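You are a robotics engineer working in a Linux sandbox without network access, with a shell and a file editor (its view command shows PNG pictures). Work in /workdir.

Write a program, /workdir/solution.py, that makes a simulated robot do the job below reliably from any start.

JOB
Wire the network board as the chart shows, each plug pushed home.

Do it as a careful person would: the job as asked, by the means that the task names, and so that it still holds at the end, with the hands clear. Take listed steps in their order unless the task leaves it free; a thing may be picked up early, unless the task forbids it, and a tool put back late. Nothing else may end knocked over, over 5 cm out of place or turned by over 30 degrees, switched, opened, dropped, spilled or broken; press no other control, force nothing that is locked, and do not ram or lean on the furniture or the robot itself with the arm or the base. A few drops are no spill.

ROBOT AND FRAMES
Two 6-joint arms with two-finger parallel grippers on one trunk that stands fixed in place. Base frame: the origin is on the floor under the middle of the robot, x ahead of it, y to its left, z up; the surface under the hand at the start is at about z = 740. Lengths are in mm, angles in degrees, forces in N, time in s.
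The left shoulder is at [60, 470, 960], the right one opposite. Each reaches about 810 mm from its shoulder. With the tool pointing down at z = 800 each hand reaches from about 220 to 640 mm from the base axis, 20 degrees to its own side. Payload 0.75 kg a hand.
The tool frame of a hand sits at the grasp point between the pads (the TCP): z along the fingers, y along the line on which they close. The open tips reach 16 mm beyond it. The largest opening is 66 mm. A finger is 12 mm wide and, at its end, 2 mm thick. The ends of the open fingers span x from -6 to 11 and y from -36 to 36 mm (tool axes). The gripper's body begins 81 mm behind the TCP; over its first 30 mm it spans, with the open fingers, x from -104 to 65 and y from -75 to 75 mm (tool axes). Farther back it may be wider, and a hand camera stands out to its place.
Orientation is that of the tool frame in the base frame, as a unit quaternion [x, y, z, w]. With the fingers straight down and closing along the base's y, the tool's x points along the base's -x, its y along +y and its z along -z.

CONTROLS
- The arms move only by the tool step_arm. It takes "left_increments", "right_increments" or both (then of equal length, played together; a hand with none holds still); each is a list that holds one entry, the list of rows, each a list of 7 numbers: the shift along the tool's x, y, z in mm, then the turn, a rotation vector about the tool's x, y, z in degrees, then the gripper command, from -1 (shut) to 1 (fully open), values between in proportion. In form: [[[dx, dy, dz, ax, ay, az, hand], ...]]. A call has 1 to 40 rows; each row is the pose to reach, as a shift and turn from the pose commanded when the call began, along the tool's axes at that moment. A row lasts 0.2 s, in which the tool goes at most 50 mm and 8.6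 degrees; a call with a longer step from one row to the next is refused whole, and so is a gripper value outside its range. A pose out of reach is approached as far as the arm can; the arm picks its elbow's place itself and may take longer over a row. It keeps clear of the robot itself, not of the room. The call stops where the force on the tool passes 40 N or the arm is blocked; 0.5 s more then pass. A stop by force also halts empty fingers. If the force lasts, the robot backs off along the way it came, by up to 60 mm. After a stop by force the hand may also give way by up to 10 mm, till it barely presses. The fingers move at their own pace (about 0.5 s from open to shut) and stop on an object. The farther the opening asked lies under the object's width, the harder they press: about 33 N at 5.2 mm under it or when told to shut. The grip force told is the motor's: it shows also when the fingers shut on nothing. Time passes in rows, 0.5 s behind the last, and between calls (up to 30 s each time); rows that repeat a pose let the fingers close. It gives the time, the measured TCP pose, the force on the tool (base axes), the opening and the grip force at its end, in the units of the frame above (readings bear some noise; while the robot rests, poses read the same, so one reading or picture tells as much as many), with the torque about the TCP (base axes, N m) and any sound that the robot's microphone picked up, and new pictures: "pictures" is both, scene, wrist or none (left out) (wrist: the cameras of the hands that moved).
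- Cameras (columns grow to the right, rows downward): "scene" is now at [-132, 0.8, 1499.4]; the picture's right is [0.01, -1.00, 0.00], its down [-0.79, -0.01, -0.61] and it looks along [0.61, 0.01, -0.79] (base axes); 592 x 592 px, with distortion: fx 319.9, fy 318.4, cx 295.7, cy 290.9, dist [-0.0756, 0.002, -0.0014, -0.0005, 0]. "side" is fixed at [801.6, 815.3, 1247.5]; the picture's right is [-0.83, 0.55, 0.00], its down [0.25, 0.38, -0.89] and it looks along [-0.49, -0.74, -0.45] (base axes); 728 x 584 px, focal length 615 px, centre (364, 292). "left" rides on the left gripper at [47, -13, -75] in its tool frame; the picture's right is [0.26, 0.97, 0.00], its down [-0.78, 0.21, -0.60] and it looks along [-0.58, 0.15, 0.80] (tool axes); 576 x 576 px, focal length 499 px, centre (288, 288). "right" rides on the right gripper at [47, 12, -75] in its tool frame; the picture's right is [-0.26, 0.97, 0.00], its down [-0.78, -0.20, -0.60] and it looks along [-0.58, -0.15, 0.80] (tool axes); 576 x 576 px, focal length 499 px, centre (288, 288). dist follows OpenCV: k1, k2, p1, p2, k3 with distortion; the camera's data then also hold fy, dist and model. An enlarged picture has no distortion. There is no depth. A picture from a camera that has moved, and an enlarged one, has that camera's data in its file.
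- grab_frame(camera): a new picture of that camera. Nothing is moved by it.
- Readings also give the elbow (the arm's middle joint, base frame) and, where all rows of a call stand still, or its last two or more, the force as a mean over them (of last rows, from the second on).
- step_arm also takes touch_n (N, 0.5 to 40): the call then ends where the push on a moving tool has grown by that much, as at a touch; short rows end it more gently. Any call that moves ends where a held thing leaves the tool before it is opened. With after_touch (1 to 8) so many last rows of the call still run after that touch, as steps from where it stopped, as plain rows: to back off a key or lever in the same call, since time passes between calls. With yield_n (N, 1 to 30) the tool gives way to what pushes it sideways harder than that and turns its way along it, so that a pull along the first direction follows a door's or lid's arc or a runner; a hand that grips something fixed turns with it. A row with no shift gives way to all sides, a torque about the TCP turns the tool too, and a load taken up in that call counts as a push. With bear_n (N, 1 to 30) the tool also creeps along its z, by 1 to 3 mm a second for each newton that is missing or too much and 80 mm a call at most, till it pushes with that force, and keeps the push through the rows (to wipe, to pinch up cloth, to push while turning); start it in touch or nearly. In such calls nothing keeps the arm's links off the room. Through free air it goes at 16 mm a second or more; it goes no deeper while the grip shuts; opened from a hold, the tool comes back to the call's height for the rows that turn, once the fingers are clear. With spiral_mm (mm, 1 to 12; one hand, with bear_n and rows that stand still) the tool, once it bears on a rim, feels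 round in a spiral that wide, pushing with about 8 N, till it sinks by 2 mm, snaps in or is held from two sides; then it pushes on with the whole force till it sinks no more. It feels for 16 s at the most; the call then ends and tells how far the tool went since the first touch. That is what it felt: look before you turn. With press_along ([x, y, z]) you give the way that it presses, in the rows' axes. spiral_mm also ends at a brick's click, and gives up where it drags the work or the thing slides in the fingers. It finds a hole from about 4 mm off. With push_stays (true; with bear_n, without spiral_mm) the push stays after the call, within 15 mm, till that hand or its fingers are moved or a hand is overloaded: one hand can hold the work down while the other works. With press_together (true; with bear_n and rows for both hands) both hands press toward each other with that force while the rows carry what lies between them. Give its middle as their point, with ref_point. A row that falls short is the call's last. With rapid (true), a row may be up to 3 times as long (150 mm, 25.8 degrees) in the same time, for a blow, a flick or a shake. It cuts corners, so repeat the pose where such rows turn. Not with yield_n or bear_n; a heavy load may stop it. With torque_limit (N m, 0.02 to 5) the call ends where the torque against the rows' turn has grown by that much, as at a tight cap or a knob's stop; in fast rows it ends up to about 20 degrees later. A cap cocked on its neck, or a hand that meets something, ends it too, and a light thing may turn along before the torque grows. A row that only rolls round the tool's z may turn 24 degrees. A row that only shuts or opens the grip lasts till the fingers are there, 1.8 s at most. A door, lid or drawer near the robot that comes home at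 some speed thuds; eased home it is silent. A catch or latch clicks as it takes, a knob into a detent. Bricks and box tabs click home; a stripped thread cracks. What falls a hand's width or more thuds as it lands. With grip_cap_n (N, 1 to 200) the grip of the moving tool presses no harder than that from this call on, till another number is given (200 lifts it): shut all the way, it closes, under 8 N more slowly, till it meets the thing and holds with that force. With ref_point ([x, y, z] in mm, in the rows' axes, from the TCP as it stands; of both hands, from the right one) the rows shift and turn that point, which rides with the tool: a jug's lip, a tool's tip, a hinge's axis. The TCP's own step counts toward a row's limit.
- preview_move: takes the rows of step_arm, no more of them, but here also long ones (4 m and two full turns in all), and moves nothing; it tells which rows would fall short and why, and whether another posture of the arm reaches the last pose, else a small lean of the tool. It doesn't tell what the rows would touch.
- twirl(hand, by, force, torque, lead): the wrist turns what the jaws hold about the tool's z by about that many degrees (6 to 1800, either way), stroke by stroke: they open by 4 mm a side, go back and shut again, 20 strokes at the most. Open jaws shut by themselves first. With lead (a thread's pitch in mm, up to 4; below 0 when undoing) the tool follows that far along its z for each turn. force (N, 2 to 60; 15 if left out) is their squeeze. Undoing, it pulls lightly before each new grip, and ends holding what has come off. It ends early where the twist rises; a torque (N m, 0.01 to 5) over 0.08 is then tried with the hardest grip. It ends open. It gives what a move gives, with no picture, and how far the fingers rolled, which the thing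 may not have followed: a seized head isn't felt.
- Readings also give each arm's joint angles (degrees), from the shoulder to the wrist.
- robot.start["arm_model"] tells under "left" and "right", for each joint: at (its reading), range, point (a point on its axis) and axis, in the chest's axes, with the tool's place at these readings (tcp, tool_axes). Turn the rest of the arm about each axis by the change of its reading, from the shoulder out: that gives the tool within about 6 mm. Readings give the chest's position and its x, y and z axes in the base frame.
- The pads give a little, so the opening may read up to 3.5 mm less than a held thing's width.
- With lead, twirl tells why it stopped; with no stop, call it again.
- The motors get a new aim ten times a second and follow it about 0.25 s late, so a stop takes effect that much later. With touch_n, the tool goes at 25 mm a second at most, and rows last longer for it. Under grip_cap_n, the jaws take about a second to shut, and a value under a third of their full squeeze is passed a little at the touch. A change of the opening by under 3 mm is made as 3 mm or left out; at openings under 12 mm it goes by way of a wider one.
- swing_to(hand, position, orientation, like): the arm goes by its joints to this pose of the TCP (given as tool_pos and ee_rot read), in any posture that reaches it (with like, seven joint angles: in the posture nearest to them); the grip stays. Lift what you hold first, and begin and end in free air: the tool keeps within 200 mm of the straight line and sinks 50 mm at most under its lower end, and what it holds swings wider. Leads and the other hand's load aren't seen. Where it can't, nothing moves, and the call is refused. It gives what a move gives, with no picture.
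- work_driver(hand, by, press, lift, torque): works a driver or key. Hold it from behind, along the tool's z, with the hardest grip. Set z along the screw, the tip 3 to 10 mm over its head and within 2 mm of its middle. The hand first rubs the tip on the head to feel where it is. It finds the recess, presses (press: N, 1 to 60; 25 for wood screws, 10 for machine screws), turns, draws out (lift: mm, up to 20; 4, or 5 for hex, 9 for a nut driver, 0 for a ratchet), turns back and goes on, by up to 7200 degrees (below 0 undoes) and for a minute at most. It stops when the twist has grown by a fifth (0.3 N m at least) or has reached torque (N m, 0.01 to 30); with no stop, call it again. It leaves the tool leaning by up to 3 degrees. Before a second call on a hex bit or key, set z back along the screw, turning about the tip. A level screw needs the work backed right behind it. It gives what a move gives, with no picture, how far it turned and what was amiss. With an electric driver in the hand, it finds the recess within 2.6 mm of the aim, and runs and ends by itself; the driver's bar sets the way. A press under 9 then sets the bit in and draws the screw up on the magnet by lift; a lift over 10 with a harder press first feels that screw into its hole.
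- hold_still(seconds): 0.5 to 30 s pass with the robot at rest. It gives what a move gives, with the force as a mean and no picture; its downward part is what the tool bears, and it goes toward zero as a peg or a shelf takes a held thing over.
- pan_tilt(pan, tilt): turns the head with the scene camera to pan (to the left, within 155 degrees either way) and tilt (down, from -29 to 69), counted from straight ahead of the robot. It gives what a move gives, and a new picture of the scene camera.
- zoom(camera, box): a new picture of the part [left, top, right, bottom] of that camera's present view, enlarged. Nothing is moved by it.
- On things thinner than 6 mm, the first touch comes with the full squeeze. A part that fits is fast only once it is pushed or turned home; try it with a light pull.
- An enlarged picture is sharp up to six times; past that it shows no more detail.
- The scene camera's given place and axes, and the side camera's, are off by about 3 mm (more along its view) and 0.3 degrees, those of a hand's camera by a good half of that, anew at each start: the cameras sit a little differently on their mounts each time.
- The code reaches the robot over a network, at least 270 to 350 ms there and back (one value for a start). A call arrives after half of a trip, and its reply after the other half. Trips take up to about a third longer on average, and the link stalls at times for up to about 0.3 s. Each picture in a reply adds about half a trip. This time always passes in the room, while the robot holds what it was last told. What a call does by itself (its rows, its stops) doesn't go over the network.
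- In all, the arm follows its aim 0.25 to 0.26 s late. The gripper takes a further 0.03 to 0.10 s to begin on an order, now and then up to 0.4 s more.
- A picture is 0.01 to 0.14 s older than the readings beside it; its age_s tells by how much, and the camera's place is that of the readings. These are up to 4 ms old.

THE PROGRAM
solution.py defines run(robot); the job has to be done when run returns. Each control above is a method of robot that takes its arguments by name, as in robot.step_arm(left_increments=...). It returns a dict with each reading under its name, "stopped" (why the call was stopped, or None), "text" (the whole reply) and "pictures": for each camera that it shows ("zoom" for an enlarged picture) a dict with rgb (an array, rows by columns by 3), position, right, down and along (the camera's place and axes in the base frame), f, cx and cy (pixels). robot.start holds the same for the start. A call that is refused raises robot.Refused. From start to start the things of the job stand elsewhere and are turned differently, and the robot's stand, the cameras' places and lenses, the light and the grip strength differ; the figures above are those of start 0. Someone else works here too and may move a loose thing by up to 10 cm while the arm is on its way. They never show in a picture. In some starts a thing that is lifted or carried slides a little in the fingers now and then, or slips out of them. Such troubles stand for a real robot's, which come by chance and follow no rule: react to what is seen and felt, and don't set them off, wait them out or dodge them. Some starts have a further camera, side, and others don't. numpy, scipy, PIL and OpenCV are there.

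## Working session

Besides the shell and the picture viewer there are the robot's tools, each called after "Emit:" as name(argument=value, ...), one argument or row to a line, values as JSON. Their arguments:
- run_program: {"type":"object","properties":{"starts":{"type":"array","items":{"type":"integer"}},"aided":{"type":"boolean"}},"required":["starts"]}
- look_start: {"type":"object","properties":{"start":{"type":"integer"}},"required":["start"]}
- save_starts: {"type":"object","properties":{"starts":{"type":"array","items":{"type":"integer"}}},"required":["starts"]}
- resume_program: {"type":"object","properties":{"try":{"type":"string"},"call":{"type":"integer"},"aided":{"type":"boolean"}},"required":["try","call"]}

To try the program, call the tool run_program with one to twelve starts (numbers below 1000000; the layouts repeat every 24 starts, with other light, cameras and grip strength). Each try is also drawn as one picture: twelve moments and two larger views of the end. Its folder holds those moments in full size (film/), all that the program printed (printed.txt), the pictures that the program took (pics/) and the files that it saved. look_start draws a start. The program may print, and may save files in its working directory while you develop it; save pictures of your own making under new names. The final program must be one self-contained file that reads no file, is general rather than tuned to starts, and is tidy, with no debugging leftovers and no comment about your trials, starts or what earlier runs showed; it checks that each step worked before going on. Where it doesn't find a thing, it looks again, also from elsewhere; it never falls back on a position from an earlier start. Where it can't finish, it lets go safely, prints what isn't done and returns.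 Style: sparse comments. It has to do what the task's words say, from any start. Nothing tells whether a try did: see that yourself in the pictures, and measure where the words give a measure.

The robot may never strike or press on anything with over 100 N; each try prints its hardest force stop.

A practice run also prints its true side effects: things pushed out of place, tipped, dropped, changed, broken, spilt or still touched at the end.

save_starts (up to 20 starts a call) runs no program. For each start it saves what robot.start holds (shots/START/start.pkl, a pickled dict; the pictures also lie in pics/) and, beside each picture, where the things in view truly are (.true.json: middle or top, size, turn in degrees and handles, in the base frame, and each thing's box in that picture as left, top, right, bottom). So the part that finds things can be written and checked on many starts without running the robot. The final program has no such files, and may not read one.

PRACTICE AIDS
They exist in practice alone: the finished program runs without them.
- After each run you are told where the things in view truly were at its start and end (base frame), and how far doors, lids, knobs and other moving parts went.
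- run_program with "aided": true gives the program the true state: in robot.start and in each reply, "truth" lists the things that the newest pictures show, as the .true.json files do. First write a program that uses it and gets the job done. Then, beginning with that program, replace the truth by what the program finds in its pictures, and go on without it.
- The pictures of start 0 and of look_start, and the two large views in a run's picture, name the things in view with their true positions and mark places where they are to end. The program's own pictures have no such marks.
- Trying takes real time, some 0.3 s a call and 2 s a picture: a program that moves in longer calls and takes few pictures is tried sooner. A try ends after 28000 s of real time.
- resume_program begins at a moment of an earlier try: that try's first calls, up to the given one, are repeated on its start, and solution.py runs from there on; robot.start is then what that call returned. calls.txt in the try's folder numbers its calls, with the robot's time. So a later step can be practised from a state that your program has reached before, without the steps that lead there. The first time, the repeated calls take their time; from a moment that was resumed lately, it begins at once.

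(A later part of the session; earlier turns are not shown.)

View /workdir/tmp/m.png

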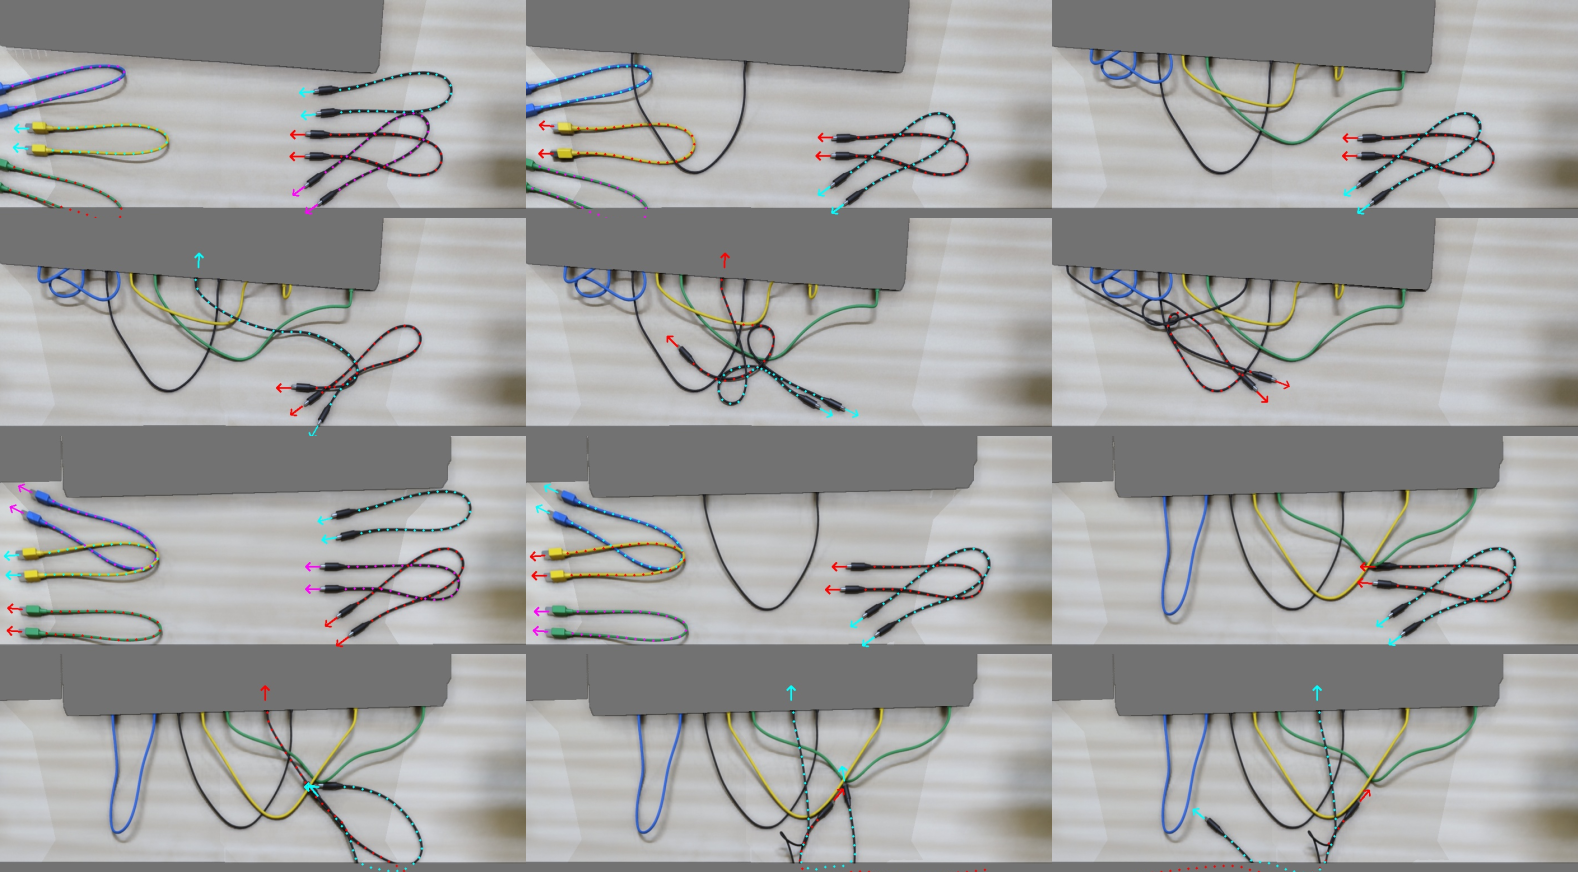

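```bash
cd /workdir && wc -l src/*.py
```

```text
  217 src/a_geom.py
  141 src/b_models.py
  305 src/c_arm.py
  113 src/d_plan.py
  385 src/e_skills.py
  305 src/f_survey.py
  301 src/g_job.py
 1767 total
```

```bash
cd /workdir && cat src/c_arm.py src/d_plan.py
```

```text
# ---------------------------------------------------------------- the arms

JOINTS = [0, 1, 3, 4, 5, 6]
WRIST = shift(z=-200)
PLAY = np.array([0.28, 0.5, 0.3, 0.1, 0.1, 0.08])  # degrees by which friction makes each joint trail
GIVE = np.array([0.78, 0.25, 0.215, 1.1, 0.5, 1.0])  # degrees per newton metre
STRAIGHT = 12  # a wrist bent by fewer degrees may leave this zone turned either way
OFFSET_SPREAD = np.array([1.2, 0.8, 0.9, 3.5, 1.8, 2.5])


class Setback(Exception):
    """A step did not work; it may be tried again."""


class Snag(Setback):
    """A lead that is being carried has caught on something."""


class Missing(Setback):
    """A closer look shows no plug where one was expected."""


def aim(yaw, pitch):
    """The hand pointing down, then leaning forward by pitch toward the heading yaw."""
    return turn(z=yaw) @ turn(y=180 - pitch)


class Arm:
    """One arm. Poses are where the hand truly is: the readings corrected by the rig's joint offsets."""

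    def __init__(self, rig, side):
        self.rig, self.side = rig, side
        self.outward = 1 if side == "left" else -1
        self.slot = slice(0, 6) if side == "left" else slice(6, 12)
        model = rig.now["arm_model"][side]
        self.chest = rigid(np.array(rig.now["chest axes"]).T, rig.now["chest position"])
        self.zero, self.limits, self.points, self.axes = (
            np.array(model[key], float)[JOINTS] for key in ("at", "range", "point", "axis"))
        self.tip = rigid(Rotation.from_matrix(np.array(model["tool_axes"]).T).as_matrix(), model["tcp"])
        self.shoulder = carry(self.chest, self.points[0])
        self.command, self.lead, self.grip = self.reading, np.zeros(6), 1.0
        self.load = self.taken_at = None
        self.mount = inverse(self.reading) @ View(rig.now["pictures"][side]).pose

    def read(self, name):
        return np.array(self.rig.now[f"{self.side}_{name}"], float)

    @property
    def reading(self):
        return rigid(Rotation.from_quat(self.read("ee_rot")).as_matrix(), self.read("tool_pos"))

    @property
    def holding(self):
        return self.grip == -1 and 1 < self.read("opening") < 21

    @property
    def other(self):
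        return self.rig.right if self.side == "left" else self.rig.left

    @property
    def offsets(self):
        return self.rig.state[self.slot]

    @property
    def joints(self):
        return self.solve(self.reading, self.read("joint angles")[JOINTS]) + self.offsets

    @property
    def pose(self):
        return self.chain(self.joints)[0]

    def chain(self, joints):
        """The tool's pose, and each joint's axis and a point on it."""
        pose, axes, points = self.chest, [], []
        for axis, point, angle in zip(self.axes, self.points, joints - self.zero):
            axes.append(pose[:3, :3] @ axis)
            points.append(carry(pose, point))
            spin = cv2.Rodrigues(axis * np.radians(angle))[0]
            pose = pose @ rigid(spin, point - spin @ point)
        return pose @ self.tip, np.array(axes), np.array(points)

    def radial(self, pose):
        """The level line from the shoulder to the wrist."""
        return ((pose @ WRIST)[:3, 3] - self.shoulder) * (1, 1, 0)

    def spare(self, pose):
        """About how much farther the arm could reach."""
        return 590 - norm((pose @ WRIST)[..., :3, 3] - self.shoulder)

    def solve(self, pose, joints):
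        """The joint angles nearest to the given ones that reach the pose, as far as it can be reached."""
        joints = np.array(joints, float)
        for _ in range(25):
            now, axes, points = self.chain(joints)
            wrist = (now @ WRIST)[:3, 3]
            miss = np.r_[(pose @ WRIST)[:3, 3] - wrist, 5 * untwist(pose @ inverse(now))[3:]]
            if norm(miss) < 0.05:
                break
            slope = np.vstack([np.radians(np.cross(axes, wrist - points)).T, 5 * axes.T])
            step = np.linalg.solve(slope.T @ slope + 0.01 * np.eye(6), slope.T @ miss).reshape(2, 3)
            joints += (step / np.maximum(1, norm(step) / 40)[:, None]).ravel()
            joints[2] = np.clip(joints[2], 20, 175)
        return joints

    def posture(self, pose):
        """The joint angles for a pose, with the wrist turned the easier way; None if out of reach."""
        joints = self.solve(pose, (30, 10, 110, 0, 50, 30))
        ways = [wrap(joints), wrap(joints * (1, 1, 1, 1, -1, 1) + (0, 0, 0, 180, 0, 180))]
        ways = [way for way in ways if (way > self.limits[:, 0] + 6).all() and (way < self.limits[:, 1] - 6).all()]
        if not ways or joints[1] < -30 or norm(untwist(inverse(pose) @ self.chain(joints)[0])) > 1:
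            return None
        return min(ways, key=lambda way: abs(way[3]) + 0.3 * abs(way[5]))

    def path(self, start, goal, pace):
        """Joint angles, row by row, that ease the tool along a line, bent outward where the arm would fold up."""
        ends = [self.chain(joints)[0] for joints in (start, goal)]
        here, there = (pose[:3, 3] for pose in ends)
        least = min(330, *(norm(self.radial(pose)) for pose in ends))
        count = int(np.ceil(1.6 * max(norm(there - here) / pace, norm(goal - start) / 8, 0.1)))
        rows = []
        for share in (1 - np.cos(np.linspace(0, np.pi, count + 1)[1:])) / 2:
            joints = start + share * (goal - start)
            for _ in range(4):
                pose, axes, points = self.chain(joints)
                slope = np.radians(np.cross(axes, pose[:3, 3] - points))[:3]
                miss = here + share * (there - here) - pose[:3, 3]
                radial = self.radial(shift(*miss) @ pose)
                miss += unit(radial) * max(0, least - norm(radial))
                joints[:3] += np.linalg.solve(slope @ slope.T + 0.3 * np.eye(3), slope @ miss)
            rows.append(joints)
        return rows

    def send(self, commands, look=False, rest=0, **options):
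        """Plays commanded poses, then rests for so many rows; gives the hand camera's view if asked."""
        self.rig.play({self: commands + ([self.command] + commands)[-1:] * rest}, look, **options)
        return self.view(self.rig.now["pictures"][self.side]) if look else None

    def swing(self, joints):
        """A short move by the joints; tells whether the robot found a way."""
        pose = self.chain(joints - self.offsets)[0]
        try:
            self.rig.call("swing_to", hand=self.side, position=pose[:3, 3].tolist(),
                          orientation=Rotation.from_matrix(pose[:3, :3]).as_quat().tolist(),
                          like=np.insert(joints - self.offsets, 2, 0).tolist())
        except Setback:
            return False
        self.command = pose
        self.rig.check()
        return True

    def follow(self, path, afresh=False, **options):
        """Moves along joint angles, leading each joint by its play in the way that it is going."""
        last = self.joints
        bias = self.solve(self.command, last - self.offsets) + self.offsets - last - self.lead
        commands = []
        for row, joints in enumerate(path):
            self.lead, last = np.clip(self.lead + 5 * (joints - last), -PLAY, PLAY), joints
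            kept = 1 - (row + 1) / len(path) if afresh else 1
            commands.append(self.chain(joints - self.offsets + self.lead + kept * bias)[0])
        return self.send(commands, **options)

    def haul(self, path, **options):
        """Follows a long path; with a lead in the fingers it goes piece by piece and stops if the hand is held back."""
        first = 0
        for row, joints in enumerate(path[:-1] if self.holding else []):
            if norm((self.chain(joints)[0] - self.pose)[:3, 3]) > 35:
                self.follow(path[first:row + 1], afresh=True)
                first = row + 1
                if norm((self.command - self.reading)[:2, 3]) > 16:
                    log('snag', (self.command - self.reading)[:3, 3], self.read('force'))  #D
                    self.load = None
                    self.follow(path[row::-1][:5], afresh=True)
                    raise Snag("the lead has caught on something")
        return self.follow(path[first:], afresh=True, **options)

    def glide(self, pose, pace=8.0, **options):
        """A short move that keeps the arm's posture."""
        start = self.joints
        return self.follow(self.path(start, self.solve(pose, start), pace), **options)

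    def travel(self, *poses, pace=35.0, **options):
        """A long move through free air, by way of these poses; it swings across the straight wrist."""
        path = [self.joints]
        for pose in poses:
            goal = self.posture(pose)
            if goal is None:
                raise Setback(f"the {self.side} arm cannot reach {pose[:3, 3].round()}")
            path += self.path(path[-1], goal, pace)
        rows, across = [], []
        for last, joints in zip(path, path[1:]):
            (across if abs(last[4]) < STRAIGHT else rows).append(joints)
            if across and (abs(joints[4]) >= STRAIGHT or joints is path[-1]):
                self.haul(rows)
                rows, across = [] if self.swing(joints) else across, []
        return self.haul(rows, **options)

    def rise(self, height, **options):
        return self.glide(shift(z=height) @ self.pose, pace=15, afresh=True, **options)

        self.load = None
        self.grip = float(np.clip(opening / 33 - 1, -1, 1))

    def jaws(self, opening, rest=3, **options):
        self.set_grip(opening)
        return self.send([], rest=rest, **options)

    def view(self, picture):
        view, pose = View(picture), self.pose
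        view.pose = pose @ self.mount
        hide_fingers(view, pose, self.read("opening"))
        return view

    def find_mount(self):
        """Finds from the fingers' outline where the camera sits on the hand."""
        view = View(self.rig.now["pictures"][self.side])
        view.pose, edges = np.eye(4), finger_edges(self.read("opening"))
        field, in_camera = gradients(view, 2), inverse(self.mount)
        rough = search(view, field, edges, in_camera, [0], range(-6, 7, 2), 40)
        start = np.r_[carry(in_camera, FINGER[1]) - carry(rough, FINGER[1]), 0, 0, 0]
        fit = Fit([view], lambda *_: edges, lambda x: inverse(twist(x)) @ in_camera,
                  [1.6] * 3 + [0.17] * 3, start, (12, 8, 6, 4, 3, 2))
        if fit.support() > 0.7:
            self.mount = inverse(fit.pose)
        return fit.support() > 0.7


class Rig:
    """The robot, with a Kalman filter over both arms' joint offsets and the board's place and heading."""

    def __init__(self, robot):
        self.robot, self.now, self.snaps = robot, robot.start, 0
        self.state = np.zeros(15)
        self.cover = np.diag(np.r_[OFFSET_SPREAD, OFFSET_SPREAD, 6, 6, 0.5] ** 2)
        self.arms = self.left, self.right = Arm(self, "left"), Arm(self, "right")

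    def call(self, control, **arguments):
        try:
            reply = getattr(self.robot, control)(**arguments)
        except self.robot.Refused as refusal:
            raise Setback(f"{control} was refused: {refusal}") from refusal
        if "left_tool_pos" in reply:
            self.now = reply
        self.snaps += sum(line.startswith("heard") and "snap" in line for line in reply["text"].splitlines())
        return reply

    def play(self, commands, look=False, **options):
        """Plays the commanded poses of one arm or both, split into as many rows and calls as the robot asks."""
        rows = [[arm.command for arm in commands]]
        for poses in zip(*commands.values()):
            moves = [(last, untwist(inverse(last) @ pose)) for last, pose in zip(rows[-1], poses)]
            count = 1 + int(max(max(norm(step[:3]) / 45, norm(step[3:]) / 8) for _, step in moves))
            rows += [[last @ twist(step * (k + 1) / count) for last, step in moves] for k in range(count)]
        for first in range(1, len(rows), 40):
            batch = dict(zip(commands, zip(*rows[first:first + 40])))
            for arm, poses in batch.items():
                options[f"{arm.side}_increments"] = [[[*untwist(inverse(arm.command) @ pose).tolist(), arm.grip]
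                                                      for pose in poses]]
            self.call("step_arm", pictures="wrist" if look and first + 40 >= len(rows) else "none", **options)
            for arm, poses in batch.items():
                arm.command = poses[-1]
            self.check()

    def check(self):
        """After a stop, both arms are commanded to where they stand."""
        if self.now["stopped"] or "out of reach" in self.now["text"]:
            for arm in self.arms:
                arm.command = arm.reading
            raise Setback(self.now["stopped"] or "a pose was out of reach")

    @property
    def board(self):
        return board_pose(self.state[12:])

    def sight_board(self, arm, view, reach=0):
        """Fits the board in a hand's picture, searching within reach (pixels), and learns from a sound fit."""
        readings = arm.joints - arm.offsets

        def in_camera(change):
            state = self.state + change[:15]
            hand = arm.chain(readings + state[arm.slot])[0] @ twist(change[15:])
            return inverse(hand @ arm.mount) @ board_pose(state[12:])

        expected = in_camera(np.zeros(21))
        slope = np.stack([untwist(in_camera(0.01 * e) @ inverse(expected)) / 0.01 for e in np.eye(21)], 1)
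        drift = np.r_[np.zeros(12), 0.2, 0.2, 0.03, 0.3, 0.3, 0.3, 0.2, 0.2, 0.2]
        drift[arm.slot] = 0.06 * OFFSET_SPREAD
        cover = np.pad(self.cover, (0, 6)) + np.diag(drift ** 2)
        root = np.linalg.cholesky(slope @ cover @ slope.T)
        starts = [expected]
        if reach:
            field, doubt = gradients(view, 2), np.linspace(-reach, reach, 11)
            rough = search(view, field, BOARD, expected, 0.1 * doubt, 0.18 * doubt[1::2], reach)
            starts.append(search(view, field, BOARD, rough, (-1, 0, 1), (-4, 0, 4), 14))
        fit = max((Fit([view], lambda *_: BOARD, lambda x: view.pose @ twist(root @ x) @ expected, np.ones(6),
                       np.linalg.solve(root, untwist(rough @ inverse(expected))), (10, 8, 6, 4, 3, 2), noise=1.5)
                   for rough in starts), key=Fit.support)
        if fit.support() > 0.45:
            gain = np.linalg.solve(root, slope @ cover).T
            self.state = self.state + (gain @ fit.x)[:15]
            self.cover = (cover - gain @ (np.eye(6) - np.linalg.inv(fit.certainty + np.eye(6))) @ gain.T)[:15, :15]
            fit.pose = arm.pose @ arm.mount @ inverse(view.pose) @ fit.pose
        return fit


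# ---------------------------------------------------------------- choosing grips

PICK_OPENING = 28
PAD_GIVE = 1.25  # the opening reads this much less than the width of what is held
PUSH_PITCHES = (30, 35, 40, 45, 25)
REGRIP_PITCHES = (30, 20, 10, 40)
TOW_PITCHES = (30, 40, 20, 10, 0, -15, -30)
FINGERTIP = shift(8, 0, 16)
PLATE = np.array([[(-500, -900, 790), (180, 900, 829)]])
BASKET = np.array([[(5, 350, -50), (300, 700, 80)]])
BOARD_BLOCKS = np.array([[(-1, -335, -50), (139, 335, 14)], [(105, 24, -50), (139, 204, 150)]]
                        + [[(0, right, -50), (depth, left, height)] for left, right, height, depth, *_ in BOXES])


def hand_points(opening):
    fingers = [(x, side * (opening / 2 + thick), z) for side in (1, -1) for z, thick, span in (
        (16, 2, (-2, 9)), (2, 8, (-7, 12)), (-12, 15, (-13, 15)), (-28, 22, (-21, 20)),
        (-45, 29, (-31, 0, 31)), (-60, 29, (-31, 0, 31))) for x in span]
    rail = [(x, y, z) for x in (-25, 28) for y in np.linspace(-76, 76, 9) for z in (-74, -100)]
    cameras = [(x, y, z) for y in (-25, 0, 25)
               for x, z in ((61, -78), (50, -72), (-118, -115), (-108, -96), (-75, -110), (-75, -140))]
    wrist = [(x, y, z) for x in (-30, 25) for y in (-30, 30) for z in (-130, -165, -200, -235)]
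    return np.array(fingers + rail + cameras + wrist)


def gap_to(blocks, points):
    outside = np.maximum(blocks[:, 0] - points[:, None], points[:, None] - blocks[:, 1])
    return (norm(np.maximum(outside, 0)) + np.minimum(outside.max(-1), 0)).min()


def clearance(tool, opening, board):
    """How far the hand stays from the board, from what stands beside it and from the robot's own plate."""
    points = carry(tool, hand_points(opening))
    above_leads = points[hand_points(opening)[:, 2] < -50, 2].min() - TABLE_Z - 15
    return min(above_leads, gap_to(PLATE, points), gap_to(np.r_[BOARD_BLOCKS, BASKET], carry(inverse(board), points)))


def hands_apart(tool, other):
    return cKDTree(carry(tool, hand_points(15))).query(carry(other, hand_points(15)))[0].min()


def level(pose, shape):
    """A plug's pose without its tilt and roll, the middle of its body kept in place."""
    return shift(*carry(pose, (-shape.body / 2, 0, 0))) @ turn(z=heading(pose[:3, 0])) @ shift(shape.body / 2)


def hold(shape, pitch, lean=0, depth=None):
    """The tool in the plug's frame; with no depth given, the fingertips go as deep as the table lets them."""
    if depth is None:
        tilt = np.radians(pitch)
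        depth = (5.4 - abs(lean) / 10 - 5.3 * abs(np.sin(tilt))) / np.cos(tilt)
    return shift(-shape.body / 2 - 1) @ turn(x=lean) @ aim(0, pitch) @ shift(-3, 0, depth - 16)


def can_reach(arm, *tools):
    return all(arm.spare(tool) > -30 and arm.posture(tool) is not None for tool in tools)


def push_pose(arm, board, socket):
    """The plug's pose in the socket; a round one goes in rolled toward the shoulder if the arm is short of reach."""
    pose = socket_pose(board, socket)
    short = 25 - arm.spare(pose @ shift(30) @ hold(POWER, 30))
    return pose if socket in NETWORK_SOCKETS else pose @ turn(x=-arm.outward * np.clip(short / 2.2, 0, 26))


def push_pitches(arm, shape, socket):
    """The pitches of the hand with which this arm can push a plug into the socket."""
    tools = {pitch: socket @ shift(30) @ hold(shape, pitch) for pitch in PUSH_PITCHES}
    return [pitch for pitch, tool in tools.items() if can_reach(arm, tool) and arm.posture(tool)[2] > 32]


def grips(arm, shape, pose, pitches):
    """The ways (cost, pitch, lean) in which this arm can take a plug off the table, best first."""
    found, pose = [], level(pose, shape)
    for rank, pitch in enumerate(pitches):
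        for lean in (0, 8, -8, 16, -16, 24, -24):
            tool = pose @ hold(shape, pitch, lean)
            gap = clearance(tool, PICK_OPENING, arm.rig.board)
            if gap > 2 and can_reach(arm, tool, pose @ turn(x=lean) @ shift(-20, 0, 40) @ hold(shape, pitch)):
                _, _, elbow, _, wrist, _ = arm.posture(tool)
                cost = rank + abs(lean) / 4 + max(0, 10 - gap) + max(0, 15 - abs(wrist)) / 2 + max(0, 45 - elbow) / 2
                found.append((cost, pitch, lean))
                if gap > 10:
                    break
    return sorted(found)


def brace_pose(arm, socket, pusher):
    """Where this arm's fingertips press on a box, as near to the socket as the pushing hand allows."""
    spots = [(45, y, height) for left, right, height, *_ in BOXES for y in np.arange(right + 22, left - 21, 10)]
    for spot in sorted(spots, key=lambda spot: abs(spot[1] - SOCKET_Y[socket])):
        point = carry(arm.rig.board, spot)
        yaw = heading(point - arm.shoulder)
        for pitch in (20, 30, 40):
            tool = shift(*point) @ aim(yaw, pitch) @ inverse(FINGERTIP)
            if ((spot[1] - SOCKET_Y[socket]) * arm.outward > 100 and can_reach(arm, tool)
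                    and (arm.posture(tool)[[2, 4]] > (40, 15)).all() and hands_apart(tool, pusher) > 45
                    and clearance(shift(z=20) @ tool, 0, arm.rig.board) > 15):
                return tool
    return None


def find_pushers(rig, socket):
    """The arms that can push a plug into this socket while the other holds the board, with their pitches."""
    shape, pushers = NETWORK if socket in NETWORK_SOCKETS else POWER, {}
    for arm in sorted(rig.arms, key=lambda arm: norm(socket_pose(rig.board, socket)[:3, 3] - arm.shoulder)):
        target = push_pose(arm, rig.board, socket)
        pitches = push_pitches(arm, shape, target)
        if pitches and brace_pose(arm.other, socket, target @ hold(shape, pitches[0])) is not None:
            pushers[arm] = pitches
    return pushers
```

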